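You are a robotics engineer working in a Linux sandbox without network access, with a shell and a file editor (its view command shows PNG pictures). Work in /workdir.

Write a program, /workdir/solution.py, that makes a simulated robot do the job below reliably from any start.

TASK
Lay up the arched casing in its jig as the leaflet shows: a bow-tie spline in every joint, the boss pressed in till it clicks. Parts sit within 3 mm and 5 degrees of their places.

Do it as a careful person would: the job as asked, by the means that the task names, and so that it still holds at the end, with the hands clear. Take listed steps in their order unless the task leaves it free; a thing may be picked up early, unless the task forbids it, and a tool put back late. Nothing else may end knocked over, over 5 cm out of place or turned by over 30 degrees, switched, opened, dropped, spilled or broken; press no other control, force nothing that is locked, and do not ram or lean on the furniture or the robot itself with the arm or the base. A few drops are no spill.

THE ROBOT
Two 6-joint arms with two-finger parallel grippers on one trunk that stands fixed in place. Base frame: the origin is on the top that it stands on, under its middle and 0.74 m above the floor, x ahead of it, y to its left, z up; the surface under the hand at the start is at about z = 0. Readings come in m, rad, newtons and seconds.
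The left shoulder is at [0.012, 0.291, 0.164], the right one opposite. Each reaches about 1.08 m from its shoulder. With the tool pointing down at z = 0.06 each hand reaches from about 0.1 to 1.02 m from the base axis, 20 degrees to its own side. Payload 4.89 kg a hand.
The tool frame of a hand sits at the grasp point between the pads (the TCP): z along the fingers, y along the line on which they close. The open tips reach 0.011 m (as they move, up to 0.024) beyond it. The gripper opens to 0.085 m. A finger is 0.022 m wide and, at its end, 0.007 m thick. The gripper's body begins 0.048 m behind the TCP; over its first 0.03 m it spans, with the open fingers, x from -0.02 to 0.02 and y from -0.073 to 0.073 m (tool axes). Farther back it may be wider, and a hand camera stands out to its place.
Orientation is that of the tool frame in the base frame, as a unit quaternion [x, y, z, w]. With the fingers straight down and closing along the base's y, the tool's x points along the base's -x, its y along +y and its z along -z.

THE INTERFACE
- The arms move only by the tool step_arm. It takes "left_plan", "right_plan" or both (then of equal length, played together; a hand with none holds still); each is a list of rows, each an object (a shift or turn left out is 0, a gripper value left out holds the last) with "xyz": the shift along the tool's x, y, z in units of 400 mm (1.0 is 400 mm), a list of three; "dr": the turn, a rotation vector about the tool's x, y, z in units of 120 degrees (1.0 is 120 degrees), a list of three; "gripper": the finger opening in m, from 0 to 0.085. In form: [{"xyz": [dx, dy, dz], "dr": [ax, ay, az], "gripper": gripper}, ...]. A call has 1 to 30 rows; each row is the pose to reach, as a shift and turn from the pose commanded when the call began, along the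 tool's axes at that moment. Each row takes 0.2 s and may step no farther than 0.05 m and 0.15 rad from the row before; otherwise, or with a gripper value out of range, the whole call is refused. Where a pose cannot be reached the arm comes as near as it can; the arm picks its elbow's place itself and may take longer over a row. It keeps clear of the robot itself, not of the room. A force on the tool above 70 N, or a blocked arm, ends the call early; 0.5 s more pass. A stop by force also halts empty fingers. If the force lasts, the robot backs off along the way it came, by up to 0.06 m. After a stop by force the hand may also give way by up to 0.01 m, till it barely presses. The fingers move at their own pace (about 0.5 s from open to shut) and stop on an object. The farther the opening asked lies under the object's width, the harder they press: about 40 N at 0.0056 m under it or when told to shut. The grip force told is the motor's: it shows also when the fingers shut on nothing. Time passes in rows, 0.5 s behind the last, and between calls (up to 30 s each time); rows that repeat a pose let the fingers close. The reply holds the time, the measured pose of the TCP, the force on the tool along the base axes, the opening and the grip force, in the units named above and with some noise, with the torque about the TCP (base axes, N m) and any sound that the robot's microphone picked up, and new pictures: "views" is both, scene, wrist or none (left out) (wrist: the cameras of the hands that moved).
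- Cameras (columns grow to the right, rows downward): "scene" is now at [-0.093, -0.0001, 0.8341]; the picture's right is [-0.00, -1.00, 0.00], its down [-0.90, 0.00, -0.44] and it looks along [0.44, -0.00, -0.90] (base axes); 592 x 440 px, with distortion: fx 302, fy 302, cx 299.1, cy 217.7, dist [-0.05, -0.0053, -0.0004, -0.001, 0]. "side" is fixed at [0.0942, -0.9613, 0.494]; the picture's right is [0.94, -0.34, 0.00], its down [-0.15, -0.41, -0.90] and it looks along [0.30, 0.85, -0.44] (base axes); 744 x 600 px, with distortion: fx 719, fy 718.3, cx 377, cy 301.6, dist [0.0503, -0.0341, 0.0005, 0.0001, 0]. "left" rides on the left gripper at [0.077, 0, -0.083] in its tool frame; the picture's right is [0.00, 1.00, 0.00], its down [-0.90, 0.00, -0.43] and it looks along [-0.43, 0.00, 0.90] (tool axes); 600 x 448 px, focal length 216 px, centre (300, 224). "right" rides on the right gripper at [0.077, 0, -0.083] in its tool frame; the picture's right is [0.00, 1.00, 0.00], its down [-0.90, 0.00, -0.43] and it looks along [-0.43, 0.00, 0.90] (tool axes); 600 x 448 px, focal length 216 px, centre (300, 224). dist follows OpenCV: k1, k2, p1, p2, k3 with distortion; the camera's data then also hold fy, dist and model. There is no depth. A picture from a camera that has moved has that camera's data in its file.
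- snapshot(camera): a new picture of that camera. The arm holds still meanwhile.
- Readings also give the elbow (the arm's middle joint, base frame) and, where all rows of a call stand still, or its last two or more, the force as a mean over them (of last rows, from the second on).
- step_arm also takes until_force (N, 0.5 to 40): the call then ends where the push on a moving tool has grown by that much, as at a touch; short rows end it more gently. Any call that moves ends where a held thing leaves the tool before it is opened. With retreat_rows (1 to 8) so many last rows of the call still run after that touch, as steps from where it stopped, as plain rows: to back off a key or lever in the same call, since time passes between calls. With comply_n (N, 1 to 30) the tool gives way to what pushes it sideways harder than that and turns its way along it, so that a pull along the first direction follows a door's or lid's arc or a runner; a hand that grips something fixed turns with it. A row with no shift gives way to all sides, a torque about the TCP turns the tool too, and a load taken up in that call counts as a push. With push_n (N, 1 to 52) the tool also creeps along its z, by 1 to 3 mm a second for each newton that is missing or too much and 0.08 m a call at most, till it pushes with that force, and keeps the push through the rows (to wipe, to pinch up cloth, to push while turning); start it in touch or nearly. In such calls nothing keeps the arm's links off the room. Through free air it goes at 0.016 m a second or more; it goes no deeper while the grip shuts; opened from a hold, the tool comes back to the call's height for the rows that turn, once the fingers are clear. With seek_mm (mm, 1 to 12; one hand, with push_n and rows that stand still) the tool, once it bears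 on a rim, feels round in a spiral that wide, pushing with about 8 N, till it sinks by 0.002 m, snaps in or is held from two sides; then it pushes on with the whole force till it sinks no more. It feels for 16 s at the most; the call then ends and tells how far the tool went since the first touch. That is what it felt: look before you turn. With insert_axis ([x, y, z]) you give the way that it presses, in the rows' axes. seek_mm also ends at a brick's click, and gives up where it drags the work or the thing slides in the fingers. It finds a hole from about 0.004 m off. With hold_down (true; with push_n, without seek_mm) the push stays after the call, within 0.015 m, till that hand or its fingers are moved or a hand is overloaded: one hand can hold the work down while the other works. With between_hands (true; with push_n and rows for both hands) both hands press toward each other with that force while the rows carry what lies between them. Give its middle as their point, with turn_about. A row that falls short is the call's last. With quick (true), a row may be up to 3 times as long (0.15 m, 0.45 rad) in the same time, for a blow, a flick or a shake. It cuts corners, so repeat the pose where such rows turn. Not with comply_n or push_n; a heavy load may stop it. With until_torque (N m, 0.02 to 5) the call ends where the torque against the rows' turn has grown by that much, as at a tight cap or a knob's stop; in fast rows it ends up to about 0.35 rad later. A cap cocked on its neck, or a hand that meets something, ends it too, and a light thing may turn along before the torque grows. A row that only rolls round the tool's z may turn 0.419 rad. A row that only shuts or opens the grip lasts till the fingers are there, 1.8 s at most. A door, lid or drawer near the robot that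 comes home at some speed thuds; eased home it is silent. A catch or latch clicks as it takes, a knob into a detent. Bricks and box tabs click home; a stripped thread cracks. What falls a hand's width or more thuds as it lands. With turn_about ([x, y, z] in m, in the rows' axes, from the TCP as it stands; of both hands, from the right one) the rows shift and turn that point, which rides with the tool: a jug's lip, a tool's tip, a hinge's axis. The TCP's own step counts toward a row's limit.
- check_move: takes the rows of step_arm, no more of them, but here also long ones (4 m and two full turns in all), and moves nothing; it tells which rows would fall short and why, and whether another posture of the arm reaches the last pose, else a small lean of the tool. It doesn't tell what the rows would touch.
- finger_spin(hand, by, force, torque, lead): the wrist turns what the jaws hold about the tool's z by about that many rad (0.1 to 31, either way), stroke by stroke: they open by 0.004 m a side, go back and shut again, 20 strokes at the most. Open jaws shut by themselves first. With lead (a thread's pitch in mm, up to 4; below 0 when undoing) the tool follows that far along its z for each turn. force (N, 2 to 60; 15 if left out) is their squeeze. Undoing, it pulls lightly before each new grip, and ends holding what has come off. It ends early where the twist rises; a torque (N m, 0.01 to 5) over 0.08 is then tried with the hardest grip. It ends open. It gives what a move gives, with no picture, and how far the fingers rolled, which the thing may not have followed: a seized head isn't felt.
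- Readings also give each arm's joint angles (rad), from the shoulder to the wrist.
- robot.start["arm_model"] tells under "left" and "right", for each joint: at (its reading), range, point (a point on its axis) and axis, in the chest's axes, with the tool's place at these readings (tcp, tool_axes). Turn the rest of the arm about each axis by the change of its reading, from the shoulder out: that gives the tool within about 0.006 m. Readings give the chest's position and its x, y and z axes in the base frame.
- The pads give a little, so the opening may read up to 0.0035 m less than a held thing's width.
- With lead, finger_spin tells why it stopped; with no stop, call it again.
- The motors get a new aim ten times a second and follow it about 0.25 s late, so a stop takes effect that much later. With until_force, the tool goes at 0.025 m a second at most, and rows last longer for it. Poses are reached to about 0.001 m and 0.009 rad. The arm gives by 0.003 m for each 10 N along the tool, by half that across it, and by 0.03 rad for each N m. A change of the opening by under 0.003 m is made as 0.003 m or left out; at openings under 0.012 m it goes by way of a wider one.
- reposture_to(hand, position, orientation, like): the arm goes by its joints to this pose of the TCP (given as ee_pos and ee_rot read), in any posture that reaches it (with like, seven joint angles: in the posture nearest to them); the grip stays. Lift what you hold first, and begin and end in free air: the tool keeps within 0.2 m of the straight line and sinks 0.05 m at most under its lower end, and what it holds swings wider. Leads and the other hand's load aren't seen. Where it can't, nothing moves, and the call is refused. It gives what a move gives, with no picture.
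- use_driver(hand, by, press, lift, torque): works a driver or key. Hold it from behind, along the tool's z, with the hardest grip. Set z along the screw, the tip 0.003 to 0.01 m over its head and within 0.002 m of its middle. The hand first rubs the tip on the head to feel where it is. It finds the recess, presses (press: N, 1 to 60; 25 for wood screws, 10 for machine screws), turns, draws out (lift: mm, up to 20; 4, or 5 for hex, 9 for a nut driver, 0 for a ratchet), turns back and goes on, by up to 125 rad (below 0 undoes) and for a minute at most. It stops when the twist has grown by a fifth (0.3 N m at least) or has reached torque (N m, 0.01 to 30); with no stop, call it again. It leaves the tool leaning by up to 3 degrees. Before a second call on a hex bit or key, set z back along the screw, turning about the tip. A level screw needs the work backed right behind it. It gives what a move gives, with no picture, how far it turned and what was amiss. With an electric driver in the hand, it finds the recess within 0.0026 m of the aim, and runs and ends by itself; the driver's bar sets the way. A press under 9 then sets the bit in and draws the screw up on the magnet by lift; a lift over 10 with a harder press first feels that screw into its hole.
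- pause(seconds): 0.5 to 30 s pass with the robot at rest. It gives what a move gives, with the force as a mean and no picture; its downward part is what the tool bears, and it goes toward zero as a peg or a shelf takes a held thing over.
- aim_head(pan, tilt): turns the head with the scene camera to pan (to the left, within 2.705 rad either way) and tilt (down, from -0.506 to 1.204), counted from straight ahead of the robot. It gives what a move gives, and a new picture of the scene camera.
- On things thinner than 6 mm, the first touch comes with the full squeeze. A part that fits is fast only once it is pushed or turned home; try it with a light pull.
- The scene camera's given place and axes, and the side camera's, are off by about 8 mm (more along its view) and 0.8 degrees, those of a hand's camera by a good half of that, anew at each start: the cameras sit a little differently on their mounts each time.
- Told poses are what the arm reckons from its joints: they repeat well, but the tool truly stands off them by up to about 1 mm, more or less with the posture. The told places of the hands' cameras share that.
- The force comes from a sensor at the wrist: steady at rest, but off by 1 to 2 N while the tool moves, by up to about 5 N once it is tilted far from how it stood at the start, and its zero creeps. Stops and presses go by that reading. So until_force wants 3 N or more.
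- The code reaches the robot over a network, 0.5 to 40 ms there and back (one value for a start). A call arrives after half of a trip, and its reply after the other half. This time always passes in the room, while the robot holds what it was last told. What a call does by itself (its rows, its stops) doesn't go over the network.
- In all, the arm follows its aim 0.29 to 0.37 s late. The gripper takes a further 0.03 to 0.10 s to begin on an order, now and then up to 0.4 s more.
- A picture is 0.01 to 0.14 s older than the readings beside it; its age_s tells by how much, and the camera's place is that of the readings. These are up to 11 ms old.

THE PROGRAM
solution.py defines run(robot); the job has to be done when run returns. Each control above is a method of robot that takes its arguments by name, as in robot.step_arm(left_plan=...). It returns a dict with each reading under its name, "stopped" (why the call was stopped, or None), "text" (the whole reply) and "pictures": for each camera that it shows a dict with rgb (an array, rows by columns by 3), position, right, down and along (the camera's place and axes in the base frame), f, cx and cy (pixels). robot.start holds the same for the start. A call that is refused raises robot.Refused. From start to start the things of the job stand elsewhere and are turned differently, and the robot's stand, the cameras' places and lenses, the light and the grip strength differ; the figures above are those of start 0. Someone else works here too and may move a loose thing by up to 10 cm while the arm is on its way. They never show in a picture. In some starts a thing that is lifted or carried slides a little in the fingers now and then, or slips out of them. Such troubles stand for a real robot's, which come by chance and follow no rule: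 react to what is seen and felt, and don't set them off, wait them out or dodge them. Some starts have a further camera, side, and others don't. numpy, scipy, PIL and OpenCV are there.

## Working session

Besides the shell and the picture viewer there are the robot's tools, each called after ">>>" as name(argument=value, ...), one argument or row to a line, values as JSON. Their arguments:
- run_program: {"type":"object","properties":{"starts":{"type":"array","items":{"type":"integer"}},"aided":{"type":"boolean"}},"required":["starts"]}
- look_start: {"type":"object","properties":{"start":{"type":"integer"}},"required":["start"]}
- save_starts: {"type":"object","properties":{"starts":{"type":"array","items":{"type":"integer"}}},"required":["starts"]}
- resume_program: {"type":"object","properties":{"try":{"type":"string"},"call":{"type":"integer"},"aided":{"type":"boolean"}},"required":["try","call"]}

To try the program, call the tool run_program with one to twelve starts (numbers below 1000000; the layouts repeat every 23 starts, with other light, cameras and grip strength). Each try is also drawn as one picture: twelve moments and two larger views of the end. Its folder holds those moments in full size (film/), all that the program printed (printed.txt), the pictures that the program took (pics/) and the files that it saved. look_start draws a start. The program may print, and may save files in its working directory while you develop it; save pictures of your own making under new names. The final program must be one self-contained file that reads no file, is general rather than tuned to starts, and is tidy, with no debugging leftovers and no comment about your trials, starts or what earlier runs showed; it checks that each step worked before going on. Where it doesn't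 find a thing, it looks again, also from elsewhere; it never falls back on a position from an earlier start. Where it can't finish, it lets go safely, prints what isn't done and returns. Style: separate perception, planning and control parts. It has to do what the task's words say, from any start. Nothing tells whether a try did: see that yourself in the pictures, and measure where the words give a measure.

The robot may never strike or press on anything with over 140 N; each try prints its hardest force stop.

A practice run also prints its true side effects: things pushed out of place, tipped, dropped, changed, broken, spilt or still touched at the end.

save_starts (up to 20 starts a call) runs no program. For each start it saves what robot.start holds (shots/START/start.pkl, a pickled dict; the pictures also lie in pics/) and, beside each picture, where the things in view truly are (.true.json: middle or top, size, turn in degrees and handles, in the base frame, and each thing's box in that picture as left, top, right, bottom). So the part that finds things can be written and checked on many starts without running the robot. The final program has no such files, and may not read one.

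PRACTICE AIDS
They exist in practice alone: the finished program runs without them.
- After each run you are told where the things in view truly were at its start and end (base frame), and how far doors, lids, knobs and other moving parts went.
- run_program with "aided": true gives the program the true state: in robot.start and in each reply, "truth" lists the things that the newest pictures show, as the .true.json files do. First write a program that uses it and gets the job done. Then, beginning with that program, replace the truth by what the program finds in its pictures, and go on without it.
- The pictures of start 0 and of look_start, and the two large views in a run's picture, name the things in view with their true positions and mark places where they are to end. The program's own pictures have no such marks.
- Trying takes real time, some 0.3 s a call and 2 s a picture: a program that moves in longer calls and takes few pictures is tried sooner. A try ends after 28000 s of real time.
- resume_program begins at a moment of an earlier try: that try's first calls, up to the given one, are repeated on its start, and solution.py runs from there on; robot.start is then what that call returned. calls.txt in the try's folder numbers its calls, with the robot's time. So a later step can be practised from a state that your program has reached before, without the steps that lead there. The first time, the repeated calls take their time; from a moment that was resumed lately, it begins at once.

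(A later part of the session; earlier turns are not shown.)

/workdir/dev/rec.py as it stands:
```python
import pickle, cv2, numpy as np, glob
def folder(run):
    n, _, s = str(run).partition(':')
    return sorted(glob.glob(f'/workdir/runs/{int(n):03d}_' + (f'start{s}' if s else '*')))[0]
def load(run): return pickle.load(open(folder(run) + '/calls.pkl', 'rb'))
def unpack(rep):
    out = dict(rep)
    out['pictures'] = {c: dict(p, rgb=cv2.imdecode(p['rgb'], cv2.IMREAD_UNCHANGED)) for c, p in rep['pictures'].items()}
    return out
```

```bash
cd /workdir/dev; python slides.py $(for s in 5 6 7 8 9 10 11 12 13 14 15 16; do echo 10:$s; done); (python collect.py $(for s in 5 6 7 8 9 10 11 12 13 14 15 16; do echo 10:$s; done) > /tmp/collect.txt 2>&1 &) ; cat > lg.sh <<'EOF'
#!/bin/bash
# lg.sh run start from to [width]
awk -v a=$3 -v b=$4 '{n=substr($1,2)+0; if (n>=a && n<=b) print}' /workdir/runs/$(printf %03d $1)_start$2/log.txt | sed 's/stopped in row/row/; s/the \(left\|right\) tool went since the first touch/went/; s/ tool (.*->/ ->/; s/it sank and bears again, or is held from two sides/SANK/; s/  */ /g' | cut -c1-${5:-190}
EOF
chmod +x lg.sh; ./lg.sh 10 5 150 187; echo; ./lg.sh 10 14 235 266; echo; grep -h "70 N\|force" ../runs/010_start[78]/log.txt | grep -v until_force | cut -c1-300
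```

```text
10:5 7 carries
  #46 keystone moved [ 1. -1.  1.] tilt 0->0 lean 0->0 z 0.082->0.1015 dt 4.7
  #180 segment moved [-10.  -0.   5.] tilt 0->17 lean 52->52 z 0.0241->0.0783 dt 1.6
  #181 segment moved [2. 1. 0.] tilt 17->111 lean 52->46 z 0.0783->0.1499 dt 4.8
  #182 segment moved [-2. -0. -1.] tilt 111->34 lean 46->50 z 0.1499->0.1502 dt 4.6
  #184 segment moved [ 4. -0. -2.] tilt 17->11 lean 52->53 z 0.0774->0.0431 dt 1.0
  #185 segment moved [ 6. -0. -3.] tilt 11->3 lean 53->53 z 0.0431->0.0278 dt 1.6
10:6 15 carries
  #54 keystone moved [2. 1. 0.] tilt 0->0 lean 0->0 z 0.0809->0.0993 dt 2.7
  #93 block moved [-0.  0.  3.] tilt 0->1 lean 0->0 z 0.0942->0.1012 dt 4.6
  #110 segment moved [4. 1. 1.] tilt 0->1 lean 0->0 z 0.0886->0.1027 dt 4.8
  #170 segment moved [2. 1. 0.] tilt 0->1 lean 0->0 z 0.0886->0.103 dt 4.7
  #214 keystone moved [-78.  14. -18.] tilt 0->0 lean 10->10 z 0.0578->0.0488 dt 1.5
10:7 15 carries
  #60 block moved [ 0. -0.  4.] tilt 0->1 lean 0->0 z 0.0876->0.1038 dt 4.9
  #84 block moved [-0. -1.  6.] tilt 0->1 lean 0->0 z 0.0879->0.1037 dt 4.7
  #132 segment moved [-0.  1.  1.] tilt 0->4 lean 10->10 z 0.0911->0.1084 dt 4.1
  #138 segment moved [0. 0. 0.] tilt 3->0 lean 11->12 z 0.0581->0.0502 dt 1.6
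10:8 14 carries
10:9 15 carries
10:10 14 carries
  #289 boss moved [2. 0. 0.] tilt 2->2 lean 0->0 z 0.0917->0.1351 dt 4.1
10:11 16 carries
  #170 segment moved [-1. -1.  1.] tilt 0->4 lean 30->30 z 0.0889->0.1051 dt 3.1
  #189 DROP spline at [0.3899, -0.324, 0.0947] rows 5 stopped in row 5 (ri
  #330 boss moved [ 0.  1. -3.] tilt 13->3 lean 4->10 z 0.1165->0.1344 dt 3.7
10:12 14 carries
  #59 keystone moved [-0.  0. -1.] tilt 0->3 lean 0->0 z 0.0544->0.0467 dt 1.6
  #73 block moved [ 0. -0.  6.] tilt 0->1 lean 0->0 z 0.0876->0.095 dt 4.8
  #133 segment moved [ 2. -0. -0.] tilt 16->1 lean 7->10 z 0.1093->0.11 dt 4.7
  #183 segment moved [ 2. -0.  1.] tilt 0->0 lean 0->0 z 0.0894->0.1071 dt 4.5
  #259 spline moved [-0.  0.  4.] tilt 0->0 lean 10->10 z 0.0967->0.1252 dt 4.2
10:13 14 carries
10:14 10 carries
10:15 7 carries
  #105 segment moved [-2. -0.  0.] tilt 1->1 lean 0->0 z 0.1056->0.0739 dt 1.5
  #183 segment moved [-2. -1.  0.] tilt 0->1 lean 0->0 z 0.0892->0.1075 dt 3.7
10:16 15 carries
  #82 DROP block at [0.5341, -0.2455, 0.1417] rows 20 stopped in row 3 (ri
  #147 segment moved [3. 0. 1.] tilt 0->1 lean 0->0 z 0.0881->0.1073 dt 4.8
  #151 segment moved [ 0.  0. -0.] tilt 0->10 lean 0->0 z 0.0778->0.0603 dt 1.6
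#150 insert True [ 0.3 -0.4 0.1]mm [ 0.1 -0.1 -0. ]deg F [-0.2, 0.3, 1.2]
#153 inspect lower left segment [-0. -0.2 -0.2]mm [ 0. 0. -0.]deg True
#153 == upper left segment t=278.3
#153 take segment (195.0,384.4,-0.0 yaw-86.5 tilt0.0) right w0.0525 cost 8.9 -> (391.1,45.4,18.0 yaw-60.7 tilt0.0)
#159 look right 8 known, lacking [] strays 0
#160 check_move {} ["right hand would fall short: row 2 (row 2: the arm would meet the robot's body; short by 0.015 m and 0.0 rad; no clear posture reaches the last pose from here; it does w
#160 took NO gap 0.0659
#160 take segment (195.5,384.5,0.0 yaw-86.6 tilt0.0) right w0.0525 cost 8.9 -> (391.1,45.4,18.0 yaw-60.7 tilt0.0)
#163 look right 8 known, lacking [] strays 0
#164 check_move {} ["right hand would fall short: row 2 (row 2: the arm would meet the robot's body; short by 0.016 m and 0.0 rad; no clear posture reaches the last pose from here; it does w
#164 took NO gap 0.0659
#164 take segment (194.6,384.8,0.0 yaw-86.5 tilt0.0) right w0.0525 cost 9.6 -> (391.1,45.4,18.0 yaw-60.7 tilt0.0)
#167 look right 8 known, lacking [] strays 0
#168 check_move {} ["right hand would fall short: row 2 (row 2: the arm would meet the robot's body; short by 0.019 m and 0.0 rad; no clear posture reaches the last pose from here; it does w
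#168 took NO gap 0.0588
#168 take segment (195.2,384.5,0.0 yaw-86.6 tilt0.0) right w0.0525 cost 9.4 -> (391.1,45.4,18.0 yaw-60.7 tilt0.0)
#171 look right 8 known, lacking [] strays 0
#172 check_move {} ["right hand would fall short: row 2 (row 2: the arm would meet the robot's body; short by 0.019 m and 0.0 rad; no clear posture reaches the last pose from here; it does w
#172 took NO gap 0.0588
#172 take segment (194.8,384.6,0.1 yaw-86.6 tilt0.0) right w0.0525 cost 9.6 -> (376.4,319.8,0.0 yaw-150.0 tilt0.0)
#175 look right 8 known, lacking [] strays 0
#180 took [-0.6 0. -0.4]mm [ 0. 0.1 -0. ]deg gap 0.0529
#185 step_arm {'until_force': 5} ['the right forearm leant on something, up to 35 N'] [0.3443, 0.3055, 0.0278] [-2.2, -0.4, 4.4] 0.0529
#186 step_arm {} ['the right forearm leant on something, up to 40 N'] [0.3437, 0.307, 0.0267] [-2.1, 0.6, 1.6] 0.0655
#187 step_arm {} ['the right forearm leant on something, up to 29 N'] [0.3205, 0.2949, 0.0761] [-1.4, 1.1, 1.2] 0.0655

#235 step_arm {'push_n': 12, 'seek_mm': 3} ['went: [-0.0009, -0.002, -0.0001]', 'row 4 (right hand): SANK'] [0.3554, -0.0481, 0.0644] [0.1, 0.4, 1.0] 0.0359
#235 insert True [ 0.9 -1. -1.1]mm [0.9 0.7 0.2]deg F [0.1, 0.4, 1.0]
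#238 inspect middle right spline [-0. -0.7 0.1]mm [ 0. -0. 0.1]deg True
#238 == top right spline t=480.5
#238 take spline (457.0,-203.5,0.0 yaw142.9 tilt0.0) right w0.036 cost 0.0 -> (408.1,46.3,30.0 yaw-8.8 tilt0.0)
#241 look right 5 known, lacking [] strays 0
#246 took [ 0.1 -0. 0. ]mm [ 0. 0.2 -0. ]deg gap 0.0359
#249 hold [-0.2 -0.1 -0.2]mm [ 0. 0. -0.1]deg
#249 goal [-0.2 0.6 0.4]mm [-0. 0.1 0.1]deg
#252 step_arm {'until_force': 10} ['row 5 (right hand): TOUCH'] [0.4085, 0.0471, 0.0732] [0.5, -0.4, 1.0] 0.0359
#253 step_arm {'push_n': 12, 'seek_mm': 3} ['went: [0.0003, 0.0, -0.0082]', 'row 4 (right hand): SANK'] [0.4085, 0.047, 0.0651] [-0.4, -0.5, 1.6] 0.0359
#253 insert True [ 0.3 0.1 -0.9]mm [-0.1 0.1 -0.2]deg F [-0.4, -0.5, 1.6]
#256 inspect top right spline [-0.1 0.7 0. ]mm [-0.1 -0. 0.4]deg True
#256 == bottom left spline t=510.9
#256 take spline (254.2,-151.0,-0.0 yaw90.5 tilt0.0) right w0.036 cost 1.0 -> (255.5,224.0,30.0 yaw90.2 tilt0.0)
#258 look right 4 known, lacking [] strays 0
#258 took NO gap 0.0488
#258 take spline (254.2,-151.0,-0.0 yaw90.5 tilt0.0) right w0.036 cost 1.0 -> (255.5,224.0,30.0 yaw90.2 tilt0.0)
#260 look right 4 known, lacking [] strays 0
#260 took NO gap 0.0488
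#260 take spline (254.2,-151.0,-0.0 yaw90.5 tilt0.0) right w0.036 cost 1.0 -> (255.5,224.0,30.0 yaw90.2 tilt0.0)
#262 look right 4 known, lacking [] strays 0
#262 took NO gap 0.0488
#262 take spline (254.2,-151.0,-0.0 yaw90.5 tilt0.0) right w0.036 cost 1.0 -> (255.5,224.0,30.0 yaw90.2 tilt0.0)
#264 look right 4 known, lacking [] strays 0
#264 took NO gap 0.0488
#264 take spline (254.2,-151.0,-0.0 yaw90.5 tilt0.0) right w0.036 cost 1.0 -> (255.5,224.0,30.0 yaw90.2 tilt0.0)
#266 look right 4 known, lacking [] strays 0
#266 took NO gap 0.0488

#98     step_arm {} ['stops so far: 1, the hardest at 70 N', 'stopped in row 1 (left hand): the force on the tool passed its limit at 70 N (the readings are from after the stop)'] [0.455, 0.5114, 0.0299] [-1.2, -0.1, 0.4] 0.0528
#99     step_arm {} ['stops so far: 1, the hardest at 70 N'] [0.4549, 0.5116, 0.0898] [0.2, 0.2, -0.3] 0.0528
#100     step_arm {} ['stops so far: 1, the hardest at 70 N'] [0.2498, -0.0072, 0.1088] [0.4, -0.9, -0.5] 0.0528
#101     step_arm {} ['stops so far: 1, the hardest at 70 N'] [0.309, -0.075, 0.1077] [-0.1, -0.2, 0.2] 0.0528
#103     step_arm {} ['stops so far: 1, the hardest at 70 N'] [0.3213, 0.1383, 0.1096] [0.1, -0.1, -0.1] 0.0589
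#104     step_arm {} ['stops so far: 1, the hardest at 70 N'] [0.4234, 0.2946, 0.1099] [-0.3, -0.9, 0.1] 0.0589
#105     step_arm {} ['stops so far: 1, the hardest at 70 N'] [0.5306, 0.3763, 0.0894] [0.1, -0.2, 0.0] 0.0589
#108     step_arm {} ['stops so far: 1, the hardest at 70 N'] [0.5302, 0.3763, 0.064] [1.0, -0.4, 0.2] 0.0589
#110     step_arm {} ['stops so far: 1, the hardest at 70 N'] [0.5298, 0.3762, 0.0292] [0.5, 0.2, 0.5] 0.0525
#111     step_arm {} ['stops so far: 1, the hardest at 70 N'] [0.53, 0.3764, 0.0888] [0.6, -0.3, -0.7] 0.0525
#112     step_arm {} ['stops so far: 1, the hardest at 70 N'] [0.3813, 0.2096, 0.1093] [0.4, 0.0, -1.1] 0.0525
#113     step_arm {} ['stops so far: 1, the hardest at 70 N'] [0.2451, 0.0829, 0.1088] [1.2, 0.4, -0.9] 0.0525
#114     step_arm {} ['stops so far: 1, the hardest at 70 N'] [0.3089, -0.0756, 0.1058] [0.1, -0.1, -0.7] 0.0525
#116     step_arm {} ['stops so far: 1, the hardest at 70 N'] [0.3095, -0.078, 0.073] [-0.2, 0.0, -0.8] 0.0525
#118     step_arm {} ['stops so far: 1, the hardest at 70 N'] [0.3081, -0.075, 0.0554] [0.4, -0.1, -0.6] 0.0525
#120     step_arm {'push_n': 12, 'seek_mm': 3} ['the left tool went since the first touch: [0.0024, 0.0016, -0.0011]', 'stops so far: 1, the hardest at 70 N', 'stopped in row 4 (left hand): it sank and bears again, or is held from two sides'] [0.3109, -0.0732, 0.0455] [0.1, -0.6, 0.7] 0.0528
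#121     step_arm {} ['stops so far: 1, the hardest at 70 N'] [0.3108, -0.0732, 0.0455] [0.3, -0.6, -0.6] 0.0589
#122     step_arm {} ['stops so far: 1, the hardest at 70 N'] [0.3108, -0.0731, 0.1057] [-0.1, -0.6, -0.3] 0.0589
#124     step_arm {} ['stops so far: 1, the hardest at 70 N'] [0.2902, 0.3694, 0.0919] [0.8, 0.1, 0.3] 0.0659
#125     step_arm {} ['stops so far: 1, the hardest at 70 N'] [0.2769, 0.3775, 0.091] [1.1, -0.4, -0.2] 0.0659
#128     step_arm {} ['stops so far: 1, the hardest at 70 N'] [0.2752, 0.3784, 0.0663] [0.4, -0.2, -0.1] 0.0659
#130     step_arm {} ['stops so far: 1, the hardest at 70 N'] [0.2719, 0.3786, 0.0315] [0.3, -0.3, 0.8] 0.0525
#131     step_arm {} ['stops so far: 1, the hardest at 70 N'] [0.2777, 0.3787, 0.0911] [0.5, -0.4, -0.6] 0.0525
#132     step_arm {} ['stops so far: 1, the hardest at 70 N'] [0.3858, -0.0138, 0.1084] [-0.4, -0.5, -1.1] 0.0528
#134     step_arm {} ['stops so far: 1, the hardest at 70 N'] [0.3908, -0.009, 0.0756] [0.1, -0.5, -1.0] 0.0528
#136     step_arm {} ['stops so far: 1, the hardest at 70 N'] [0.3882, -0.0081, 0.0571] [-0.4, -1.3, -1.3] 0.0528
#137     step_arm {} ['stops so far: 1, the hardest at 70 N'] [0.3888, -0.0076, 0.0581] [-1.6, -3.2, -0.9] 0.0528
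#139     step_arm {} ['stops so far: 1, the hardest at 70 N'] [0.3883, -0.0078, 0.0501] [-0.3, -0.7, -0.3] 0.0656
#140     step_arm {} ['stops so far: 1, the hardest at 70 N'] [0.3856, -0.0129, 0.1076] [-0.5, -0.3, -0.4] 0.0656
#142     step_arm {} ['stops so far: 1, the hardest at 70 N'] [0.388, 0.6036, 0.1992] [0.3, -0.5, -0.2] 0.0851
#143     step_arm {} ['stops so far: 1, the hardest at 70 N'] [-0.2221, 0.6795, 0.3139] [0.4, -0.5, -0.2] 0.0851
#144     step_arm {} ['stops so far: 1, the hardest at 70 N'] [-0.2453, 0.6522, 0.3208] [0.2, 0.1, -0.8] 0.0851
#145     step_arm {} ['stops so far: 1, the hardest at 70 N'] [0.2482, -0.9014, 0.2489] [0.1, 0.1, 0.4] 0.0659
#146     step_arm {} ['stops so far: 1, the hardest at 70 N'] [0.5043, -0.1551, 0.1619] [0.6, 0.0, 0.4] 0.0659
#147     step_arm {} ['stops so far: 1, the hardest at 70 N'] [0.0933, 0.2424, 0.0888] [0.2, -0.2, 0.4] 0.0659
#150     step_arm {} ['stops so far: 1, the hardest at 70 N'] [0.0942, 0.2425, 0.0646] [0.2, 0.3, 0.7] 0.0659
#152     step_arm {} ['stops so far: 1, the hardest at 70 N'] [0.0941, 0.2421, 0.0292] [0.0, 0.1, 0.6] 0.0525
#153     step_arm {} ['stops so far: 1, the hardest at 70 N'] [0.0939, 0.2419, 0.0892] [0.1, 0.0, -0.3] 0.0525
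#154     step_arm {} ['stops so far: 1, the hardest at 70 N'] [0.3104, 0.2139, 0.1077] [0.1, -0.1, -0.3] 0.0525
#156     step_arm {} ['stops so far: 1, the hardest at 70 N'] [0.3099, 0.2163, 0.0751] [0.5, 0.2, 0.0] 0.0525
#158     step_arm {} ['stops so far: 1, the hardest at 70 N'] [0.309, 0.2139, 0.0565] [0.5, 0.1, 0.0] 0.0525
#160     step_arm {} ['stops so far: 1, the hardest at 70 N'] [0.309, 0.2139, 0.046] [0.1, 0.1, 0.5] 0.0659
#161     step_arm {} ['stops so far: 1, the hardest at 70 N'] [0.3095, 0.2136, 0.1057] [0.5, 0.2, 0.2] 0.0659
#163     step_arm {} ['stops so far: 1, the hardest at 70 N'] [0.4415, -0.464, 0.1907] [0.7, 0.0, 0.0] 0.0848
#164     step_arm {} ['stops so far: 1, the hardest at 70 N'] [-0.2174, -0.6831, 0.3159] [0.7, 0.0, -0.2] 0.0848
#165     step_arm {} ['stops so far: 1, the hardest at 70 N'] [-0.2453, -0.6509, 0.3213] [0.6, 0.0, 0.3] 0.0848
#167     step_arm {} ['stops so far: 1, the hardest at 70 N'] [0.4309, 0.7174, 0.1959] [0.2, 0.2, -0.3] 0.0851
#168     step_arm {} ['stops so far: 1, the hardest at 70 N'] [0.5086, 0.6127, 0.1769] [0.5, 0.0, -0.2] 0.0851
#170     step_arm {} ['stops so far: 1, the hardest at 70 N'] [0.4553, 0.5124, 0.0894] [0.2, 0.4, -0.2] 0.0653
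#173     step_arm {} ['stops so far: 1, the hardest at 70 N'] [0.4543, 0.5116, 0.0644] [-0.2, -0.3, -0.1] 0.0653
#175     step_arm {} ['stops so far: 1, the hardest at 70 N'] [0.4545, 0.5117, 0.0293] [0.2, -0.6, -0.1] 0.0528
#176     step_arm {} ['stops so far: 1, the hardest at 70 N'] [0.4547, 0.5121, 0.0888] [0.0, -0.2, -1.2] 0.0528
#177     step_arm {} ['stops so far: 1, the hardest at 70 N'] [0.3914, 0.1446, 0.1062] [0.2, -0.7, -1.5] 0.0528
#179     step_arm {} ['stops so far: 1, the hardest at 70 N'] [0.3927, 0.1461, 0.0742] [0.0, -0.4, -0.4] 0.0528
#181     step_arm {} ['stops so far: 1, the hardest at 70 N'] [0.3901, 0.1452, 0.0562] [0.2, -0.7, -0.5] 0.0528
#182     step_arm {} ['stops so far: 1, the hardest at 70 N'] [0.3902, 0.1452, 0.0562] [0.0, -0.8, -0.5] 0.0528
#183     step_arm {} ['stops so far: 1, the hardest at 70 N'] [0.3891, 0.1451, 0.056] [0.9, -0.6, -0.8] 0.0528
#184     step_arm {} ['stops so far: 1, the hardest at 70 N'] [0.3891, 0.1451, 0.056] [0.5, -1.1, -0.6] 0.0528
#186     step_arm {} ['stops so far: 1, the hardest at 70 N'] [0.3902, 0.1451, 0.0462] [-0.3, -0.5, 0.1] 0.0659
#187     step_arm {} ['stops so far: 1, the hardest at 70 N'] [0.3895, 0.1452, 0.1063] [-0.1, -0.7, -0.8] 0.0659
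#189     step_arm {} ['stops so far: 1, the hardest at 70 N'] [0.1071, -0.0757, 0.0962] [-0.4, -0.2, -1.1] 0.0486
#190     step_arm {} ['stops so far: 1, the hardest at 70 N'] [0.088, -0.0807, 0.0962] [-0.1, -0.2, 0.0] 0.0486
#193     step_arm {} ['stops so far: 1, the hardest at 70 N'] [0.0874, -0.0801, 0.0704] [-1.0, -0.5, 0.5] 0.0486
#195     step_arm {} ['stops so far: 1, the hardest at 70 N'] [0.0875, -0.0803, 0.0356] [0.9, -0.2, 0.2] 0.0358
#196     step_arm {} ['stops so far: 1, the hardest at 70 N'] [0.0876, -0.0804, 0.0959] [0.3, -0.3, -1.2] 0.0358
#197     step_arm {} ['stops so far: 1, the hardest at 70 N'] [0.2555, -0.0846, 0.1259] [-0.7, 0.2, -0.7] 0.0358
#199     step_arm {} ['stops so far: 1, the hardest at 70 N'] [0.2557, -0.0851, 0.0913] [-0.1, -0.1, -0.6] 0.0358
#200     step_arm {} ['stops so far: 1, the hardest at 70 N'] [0.2557, -0.084, 0.0788] [0.5, -1.0, -0.9] 0.0358
#201     step_arm {} ['stops so far: 1, the hardest at 70 N'] [0.2555, -0.0851, 0.0788] [0.1, -0.5, -0.8] 0.0358
#202     step_arm {} ['stops so far: 1, the hardest at 70 N'] [0.2566, -0.0839, 0.0787] [-0.1, -0.9, -0.2] 0.0358
#203     step_arm {} ['stops so far: 1, the hardest at 70 N'] [0.2557, -0.0846, 0.0784] [0.2, -0.4, -0.4] 0.0358
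#205     step_arm {} ['stops so far: 1, the hardest at 70 N'] [0.2562, -0.0848, 0.0644] [-0.1, 0.0, -0.2] 0.0486
< truncated lines 171-222 >
...0.0, 0.5, 0.8] 0.0848
#287     step_arm {} ['stops so far: 1, the hardest at 70 N'] [-0.2481, -0.6517, 0.3182] [0.5, 0.3, 1.1] 0.0848
#288     step_arm {} ['stops so far: 1, the hardest at 70 N'] [-0.2471, -0.6518, 0.3193] [0.4, -0.1, 0.9] 0.0848
#289     step_arm {} ['stops so far: 1, the hardest at 70 N'] [0.1576, 0.8788, 0.3996] [-0.1, -0.5, 0.0] 0.0493
#290     step_arm {} ['stops so far: 1, the hardest at 70 N'] [0.6243, 0.4635, 0.4] [-0.4, -1.4, -0.3] 0.0493
#291     step_arm {} ['stops so far: 1, the hardest at 70 N'] [0.2853, -0.2043, 0.3995] [-0.7, -0.7, 0.0] 0.0493
#292     step_arm {} ['stops so far: 1, the hardest at 70 N'] [0.0282, -0.2729, 0.0962] [-0.5, -0.8, 0.3] 0.0493
#295     step_arm {} ['stops so far: 1, the hardest at 70 N'] [0.0289, -0.2736, 0.0717] [0.5, -0.8, 0.0] 0.0493
#297     step_arm {} ['stops so far: 1, the hardest at 70 N'] [0.0306, -0.2766, 0.0369] [-0.3, -0.6, 0.2] 0.0358
#298     step_arm {} ['stops so far: 1, the hardest at 70 N'] [0.0276, -0.2725, 0.096] [0.0, -0.4, -0.2] 0.0358
#299     step_arm {} ['stops so far: 1, the hardest at 70 N'] [0.4184, 0.0943, 0.1273] [-0.1, -0.3, -0.3] 0.0358
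#301     step_arm {} ['stops so far: 1, the hardest at 70 N'] [0.414, 0.0952, 0.0917] [0.1, -0.5, 0.3] 0.0358
#302     step_arm {} ['stops so far: 1, the hardest at 70 N'] [0.4143, 0.0947, 0.0806] [-0.6, -0.2, -0.1] 0.0358
#303     step_arm {} ['stops so far: 1, the hardest at 70 N'] [0.4143, 0.0959, 0.0795] [-0.9, -0.4, -0.1] 0.0358
#304     step_arm {} ['stops so far: 1, the hardest at 70 N'] [0.4142, 0.0958, 0.0796] [-0.6, -0.5, 0.4] 0.0358
#305     step_arm {} ['stops so far: 1, the hardest at 70 N'] [0.4131, 0.0959, 0.0794] [0.0, -0.2, -0.1] 0.0358
#307     step_arm {} ['stops so far: 1, the hardest at 70 N'] [0.4138, 0.0953, 0.0658] [1.0, -0.7, -0.4] 0.0387
#308     step_arm {} ['stops so far: 1, the hardest at 70 N'] [0.4183, 0.0964, 0.1261] [1.3, -0.9, -0.3] 0.0387
#310     step_arm {} ['stops so far: 1, the hardest at 70 N'] [0.2801, -0.4522, 0.0918] [0.5, -0.6, 0.3] 0.0387
#313     step_arm {} ['stops so far: 1, the hardest at 70 N'] [0.2805, -0.454, 0.0671] [-0.5, -0.7, 0.5] 0.0387
#315     step_arm {} ['stops so far: 1, the hardest at 70 N'] [0.2812, -0.4566, 0.0323] [-0.1, -0.2, -0.1] 0.0282
#316     step_arm {} ['stops so far: 1, the hardest at 70 N'] [0.2798, -0.4516, 0.092] [-0.1, -0.9, -0.6] 0.0282
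#317     step_arm {} ['stops so far: 1, the hardest at 70 N'] [0.4524, 0.0698, 0.1335] [0.6, -1.3, -0.1] 0.0282
#319     step_arm {} ['stops so far: 1, the hardest at 70 N'] [0.4479, 0.0694, 0.0945] [0.3, -0.9, 0.5] 0.0282
#320     step_arm {} ['stops so far: 1, the hardest at 70 N'] [0.448, 0.0693, 0.0826] [0.3, -0.3, 0.3] 0.0282
#322     step_arm {'push_n': 12, 'seek_mm': 3} ['the left tool went since the first touch: [-0.0009, -0.0012, -0.0043]', 'stops so far: 1, the hardest at 70 N', 'stopped in row 4 (left hand): it sank and bears again, or is held from two sides'] [0.4478, 0.068, 0.0738] [1.1, 1.3, 1.4] 0.0275
#323     step_arm {} ['stops so far: 1, the hardest at 70 N'] [0.4478, 0.068, 0.0738] [0.3, -0.4, -0.2] 0.0403
#324     step_arm {} ['stops so far: 1, the hardest at 70 N'] [0.4534, 0.0681, 0.1334] [0.6, 0.0, -0.5] 0.0403
#325     step_arm {} ['stops so far: 1, the hardest at 70 N'] [0.4534, 0.0681, 0.1335] [0.1, -0.5, -0.3] 0.0
#326     step_arm {} ['stops so far: 1, the hardest at 70 N'] [0.4439, 0.0684, 0.1456] [0.6, -0.2, -0.3] 0.0
#327     step_arm {} ['stops so far: 1, the hardest at 70 N'] [0.4442, 0.0685, 0.0976] [-0.2, -1.6, -0.3] 0.0
#328     step_arm {} ['stops so far: 1, the hardest at 70 N'] [0.4447, 0.0678, 0.0894] [-0.6, -1.0, 0.3] 0.0
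#329     step_arm {'push_n': 35} ['heard: snap', 'stops so far: 1, the hardest at 70 N'] [0.4456, 0.0671, 0.0826] [-5.0, 0.7, 35.0] 0.0
#330     step_arm {} ['stops so far: 1, the hardest at 70 N'] [0.4445, 0.0675, 0.1294] [0.1, -0.7, 0.5] 0.0
#332     step_arm {} ['stops so far: 1, the hardest at 70 N'] [0.4233, 0.5504, 0.198] [0.1, -0.5, 0.1] 0.0848
#333     step_arm {} ['stops so far: 1, the hardest at 70 N'] [-0.036, 0.7927, 0.2828] [-0.3, -0.3, -0.5] 0.0848
#334     step_arm {} ['stops so far: 1, the hardest at 70 N'] [-0.2453, 0.6525, 0.3204] [0.6, -0.3, 0.3] 0.0848
#198     step_arm {} ['stops so far: 1, the hardest at 70 N', 'stopped in row 3 (right hand): the force on the tool passed its limit at 70 N (the readings are from after the stop)'] [0.4618, -0.2026, 0.0386] [0.6, 0.1, -0.1] 0.036
#199     step_arm {} ['stops so far: 1, the hardest at 70 N'] [0.3681, -0.1055, 0.1245] [0.0, -0.3, 0.5] 0.036
#200     step_arm {} ['stops so far: 1, the hardest at 70 N'] [0.3557, -0.0962, 0.1259] [-0.3, -0.3, -0.1] 0.036
#202     step_arm {} ['stops so far: 1, the hardest at 70 N'] [0.3562, -0.097, 0.0914] [-0.5, -0.1, 0.1] 0.036
#203     step_arm {} ['stops so far: 1, the hardest at 70 N'] [0.3566, -0.0973, 0.0792] [-0.4, 0.2, -0.3] 0.036
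#205     step_arm {'push_n': 12, 'seek_mm': 3} ['the right tool went since the first touch: [-0.0001, -0.0008, -0.0085]', 'stops so far: 1, the hardest at 70 N', 'stopped in row 4 (right hand): it sank and bears again, or is held from two sides'] [0.3566, -0.0977, 0.067] [-0.7, -0.1, 1.8] 0.036
#206     step_arm {} ['stops so far: 1, the hardest at 70 N'] [0.3566, -0.0977, 0.0669] [-0.3, -0.1, 0.6] 0.0488
#207     step_arm {} ['stops so far: 1, the hardest at 70 N'] [0.3571, -0.0974, 0.1271] [-0.6, 0.0, -0.2] 0.0488
#209     step_arm {} ['stops so far: 1, the hardest at 70 N'] [0.4054, -0.252, 0.1127] [-0.6, 0.1, -0.3] 0.0488
#210     step_arm {} ['stops so far: 1, the hardest at 70 N'] [0.5247, -0.2854, 0.0952] [-0.8, 0.1, 0.0] 0.0488
#213     step_arm {} ['stops so far: 1, the hardest at 70 N'] [0.5244, -0.2853, 0.0706] [-0.6, 0.3, 0.2] 0.0488
#215     step_arm {} ['stops so far: 1, the hardest at 70 N'] [0.5245, -0.2852, 0.0353] [-0.4, 0.1, 0.1] 0.036
#216     step_arm {} ['stops so far: 1, the hardest at 70 N'] [0.5242, -0.2853, 0.0959] [-0.6, 0.1, -0.3] 0.036
#217     step_arm {} ['stops so far: 1, the hardest at 70 N'] [0.2737, -0.1003, 0.1252] [-0.5, 0.0, -0.1] 0.036
#218     step_arm {} ['stops so far: 1, the hardest at 70 N'] [0.4083, -0.0033, 0.1252] [-0.6, -0.4, 0.3] 0.036
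#220     step_arm {} ['stops so far: 1, the hardest at 70 N'] [0.4082, -0.0033, 0.0909] [-0.4, -0.2, 0.3] 0.036
#221     step_arm {} ['stops so far: 1, the hardest at 70 N'] [0.4079, -0.0031, 0.0788] [-0.5, -0.2, -0.1] 0.036
#222     step_arm {} ['stops so far: 1, the hardest at 70 N'] [0.408, -0.003, 0.0789] [-0.7, 0.2, 0.0] 0.036
#223     step_arm {} ['stops so far: 1, the hardest at 70 N'] [0.4068, -0.0042, 0.0787] [-1.0, -0.2, -0.3] 0.036
#224     step_arm {} ['stops so far: 1, the hardest at 70 N'] [0.4081, -0.0031, 0.0788] [-0.7, -0.5, -0.2] 0.036
#226     step_arm {'push_n': 12, 'seek_mm': 3} ['the right tool went since the first touch: [0.0001, 0.0005, -0.0086]', 'stops so far: 1, the hardest at 70 N', 'stopped in row 4 (right hand): it sank and bears again, or is held from two sides'] [0.4081, -0.0032, 0.0646] [-0.9, -0.1, 0.4] 0.036
#227     step_arm {} ['stops so far: 1, the hardest at 70 N'] [0.4081, -0.0032, 0.0645] [-0.8, 0.1, 0.0] 0.0488
#228     step_arm {} ['stops so far: 1, the hardest at 70 N'] [0.4078, -0.0029, 0.1246] [-0.4, 0.0, -0.4] 0.0488
#230     step_arm {} ['stops so far: 1, the hardest at 70 N'] [0.3506, -0.4899, 0.0952] [-0.2, 0.0, -0.2] 0.0488
#233     step_arm {} ['stops so far: 1, the hardest at 70 N'] [0.3504, -0.4898, 0.0706] [-0.3, 0.0, 0.2] 0.0488
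#235     step_arm {} ['stops so far: 1, the hardest at 70 N'] [0.3497, -0.4901, 0.035] [-0.7, 0.1, 0.0] 0.036
#236     step_arm {} ['stops so far: 1, the hardest at 70 N'] [0.35, -0.4906, 0.0952] [-0.8, 0.2, -0.4] 0.036
#237     step_arm {} ['stops so far: 1, the hardest at 70 N'] [0.3747, 0.0552, 0.1195] [-0.7, 0.0, -0.4] 0.036
#238     step_arm {} ['stops so far: 1, the hardest at 70 N'] [0.2544, 0.1749, 0.1248] [0.1, 0.1, -0.4] 0.036
#240     step_arm {} ['stops so far: 1, the hardest at 70 N'] [0.2564, 0.1749, 0.0902] [-0.6, -0.4, 0.2] 0.036
#241     step_arm {} ['stops so far: 1, the hardest at 70 N'] [0.2563, 0.1747, 0.0777] [-0.3, 0.0, -0.2] 0.036
#242     step_arm {} ['stops so far: 1, the hardest at 70 N'] [0.2563, 0.1747, 0.078] [-0.1, -0.1, 0.0] 0.036
#243     step_arm {} ['stops so far: 1, the hardest at 70 N'] [0.2575, 0.1747, 0.0778] [-0.7, -0.1, 0.0] 0.036
#244     step_arm {} ['stops so far: 1, the hardest at 70 N'] [0.2563, 0.1757, 0.079] [-1.0, 0.0, -0.5] 0.036
#246     step_arm {'push_n': 12, 'seek_mm': 3} ['the right tool went since the first touch: [-0.0002, -0.0022, 0.0005]', 'stops so far: 1, the hardest at 70 N', 'stopped in row 4 (right hand): it sank and bears again, or is held from two sides'] [0.2563, 0.173, 0.0656] [-0.9, 1.4, 0.4] 0.036
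#247     step_arm {} ['stops so far: 1, the hardest at 70 N'] [0.2562, 0.173, 0.0656] [-0.6, -0.3, 0.1] 0.0488
#248     step_arm {} ['stops so far: 1, the hardest at 70 N'] [0.2561, 0.1718, 0.1257] [-0.4, -0.1, -0.3] 0.0488
#250     step_arm {} ['stops so far: 1, the hardest at 70 N'] [0.1228, -0.2055, 0.0968] [0.1, 0.2, 0.4] 0.0488
#253     step_arm {} ['stops so far: 1, the hardest at 70 N'] [0.1203, -0.2068, 0.0723] [0.1, 0.0, 0.1] 0.0488
#255     step_arm {} ['stops so far: 1, the hardest at 70 N'] [0.1182, -0.2088, 0.0377] [-0.2, -0.2, 0.6] 0.0364
#256     step_arm {} ['stops so far: 1, the hardest at 70 N'] [0.1211, -0.2049, 0.0974] [-0.1, 0.4, -0.3] 0.0364
#257     step_arm {} ['stops so far: 1, the hardest at 70 N'] [0.3622, 0.1448, 0.1271] [-0.4, 0.5, -0.1] 0.0364
#259     step_arm {} ['stops so far: 1, the hardest at 70 N'] [0.3588, 0.1397, 0.0927] [-0.1, 0.6, 0.3] 0.0364
#260     step_arm {} ['stops so far: 1, the hardest at 70 N'] [0.3588, 0.1397, 0.0803] [-0.8, 0.2, 0.2] 0.0364
#261     step_arm {} ['stops so far: 1, the hardest at 70 N'] [0.3598, 0.1396, 0.081] [-0.4, 0.4, -0.1] 0.0364
#262     step_arm {} ['stops so far: 1, the hardest at 70 N'] [0.3597, 0.1408, 0.0811] [-0.3, 0.0, -0.2] 0.0364
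#263     step_arm {} ['stops so far: 1, the hardest at 70 N'] [0.3586, 0.1398, 0.0809] [-0.3, 0.2, -0.1] 0.036
#265     step_arm {} ['stops so far: 1, the hardest at 70 N'] [0.3591, 0.1402, 0.0671] [-0.3, 0.4, 0.5] 0.0491
#266     step_arm {} ['stops so far: 1, the hardest at 70 N'] [0.3628, 0.1436, 0.1268] [-0.2, 0.0, 0.1] 0.0491
#268     step_arm {} ['stops so far: 1, the hardest at 70 N'] [0.4131, -0.5699, 0.213] [-1.1, 0.4, 0.0] 0.0852
#269     step_arm {} ['stops so far: 1, the hardest at 70 N'] [-0.2462, -0.6506, 0.3214] [-0.2, -0.1, 0.0] 0.0852
#270     step_arm {} ['stops so far: 1, the hardest at 70 N'] [0.4167, 0.5804, 0.2708] [-0.2, -0.7, 0.6] 0.0488
#271     step_arm {} ['stops so far: 1, the hardest at 70 N'] [0.0498, -0.0164, 0.211] [0.4, 0.1, 0.2] 0.0488
#272     step_arm {} ['stops so far: 1, the hardest at 70 N'] [0.2064, -0.4096, 0.0992] [0.4, 0.4, 0.1] 0.0488
#275     step_arm {} ['stops so far: 1, the hardest at 70 N'] [0.2052, -0.411, 0.0745] [0.9, -0.4, 0.5] 0.0488
#277     step_arm {} ['stops so far: 1, the hardest at 70 N'] [0.2046, -0.4134, 0.0386] [0.8, -0.3, 0.3] 0.036
#278     step_arm {} ['stops so far: 1, the hardest at 70 N'] [0.2077, -0.4092, 0.0983] [0.3, -0.2, -0.9] 0.036
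#279     step_arm {} ['stops so far: 1, the hardest at 70 N'] [0.4175, 0.046, 0.1294] [0.5, -0.8, -0.4] 0.036
#281     step_arm {} ['stops so far: 1, the hardest at 70 N'] [0.4135, 0.0446, 0.0939] [0.6, 0.0, 0.0] 0.036
#282     step_arm {} ['stops so far: 1, the hardest at 70 N'] [0.4136, 0.0447, 0.0824] [0.8, 0.3, 0.0] 0.036
#283     step_arm {} ['stops so far: 1, the hardest at 70 N'] [0.4145, 0.0448, 0.0808] [0.6, -0.5, -0.2] 0.036
#285     step_arm {'push_n': 12, 'seek_mm': 3} ['the left tool went since the first touch: [0.0002, 0.0004, -0.008]', 'stops so far: 1, the hardest at 70 N', 'stopped in row 4 (left hand): it sank and bears again, or is held from two sides'] [0.4143, 0.0452, 0.0684] [0.5, 0.0, 0.7] 0.036
#286     step_arm {} ['stops so far: 1, the hardest at 70 N'] [0.4143, 0.0452, 0.0684] [1.2, -0.2, 0.0] 0.0387
#287     step_arm {} ['stops so far: 1, the hardest at 70 N'] [0.4199, 0.0461, 0.1284] [0.6, -0.3, -0.7] 0.0387
#289     step_arm {} ['stops so far: 1, the hardest at 70 N'] [0.4189, 0.5739, 0.2022] [0.5, -0.8, 0.0] 0.0852
#290     step_arm {} ['stops so far: 1, the hardest at 70 N'] [-0.0835, 0.7776, 0.2906] [0.3, -0.9, -0.2] 0.0852
#291     step_arm {} ['stops so far: 1, the hardest at 70 N'] [-0.2461, 0.652, 0.3219] [0.8, 0.1, 0.2] 0.0852
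#292     step_arm {} ['stops so far: 1, the hardest at 70 N'] [0.3955, -0.5449, 0.174] [-0.8, -0.5, -0.1] 0.0408
#293     step_arm {} ['stops so far: 1, the hardest at 70 N'] [0.4141, -0.4267, 0.0913] [-0.3, 0.0, 0.6] 0.0408
#296     step_arm {} ['stops so far: 1, the hardest at 70 N'] [0.4141, -0.4269, 0.0657] [-0.4, 0.3, -0.3] 0.0408
#298     step_arm {} ['stops so far: 1, the hardest at 70 N'] [0.4136, -0.427, 0.0311] [-0.7, -0.3, 0.2] 0.0276
#299     step_arm {} ['stops so far: 1, the hardest at 70 N'] [0.4143, -0.4268, 0.0917] [-0.7, -0.1, -0.7] 0.0276
#300     step_arm {} ['stops so far: 1, the hardest at 70 N'] [0.4445, 0.0208, 0.1321] [-0.7, -0.2, 0.1] 0.0276
#302     step_arm {} ['stops so far: 1, the hardest at 70 N'] [0.4458, 0.0211, 0.0933] [-0.6, 0.1, -0.3] 0.0276
#303     step_arm {} ['stops so far: 1, the hardest at 70 N'] [0.4456, 0.0209, 0.0813] [-0.5, -0.5, 0.1] 0.0276
#305     step_arm {'push_n': 12, 'seek_mm': 3} ['the right tool went since the first touch: [-0.0002, -0.001, -0.0057]', 'stops so far: 1, the hardest at 70 N', 'stopped in row 4 (right hand): it sank and bears again, or is held from two sides'] [0.4453, 0.0198, 0.0715] [-0.8, -0.2, 1.8] 0.0272
#306     step_arm {} ['stops so far: 1, the hardest at 70 N'] [0.4453, 0.0198, 0.0715] [-0.7, -0.1, 0.4] 0.0304
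#307     step_arm {} ['stops so far: 1, the hardest at 70 N'] [0.4455, 0.0198, 0.1319] [-0.9, -0.1, -0.4] 0.0304
#308     step_arm {} ['stops so far: 1, the hardest at 70 N'] [0.4455, 0.0198, 0.1318] [-0.9, -0.2, -0.5] 0.0
#309     step_arm {} ['stops so far: 1, the hardest at 70 N'] [0.4455, 0.0198, 0.1439] [-0.5, 0.3, -0.2] 0.0
#310     step_arm {} ['stops so far: 1, the hardest at 70 N'] [0.4456, 0.0197, 0.096] [-0.7, -0.1, -0.4] 0.0
#311     step_arm {} ['stops so far: 1, the hardest at 70 N'] [0.4454, 0.0198, 0.0877] [-0.2, -0.2, 0.4] 0.0
#312     step_arm {'push_n': 35} ['heard: snap', 'stops so far: 1, the hardest at 70 N'] [0.4461, 0.0203, 0.0834] [-6.0, -3.4, 35.6] 0.0
#313     step_arm {} ['stops so far: 1, the hardest at 70 N'] [0.4457, 0.0202, 0.1285] [-0.5, -0.3, -0.2] 0.0
#315     step_arm {} ['stops so far: 1, the hardest at 70 N'] [0.3361, -0.683, 0.227] [-0.4, -0.3, 0.2] 0.0852
#317     step_arm {} ['stops so far: 1, the hardest at 70 N'] [-0.2466, -0.6488, 0.3218] [-0.1, -0.1, 0.0] 0.0852
```

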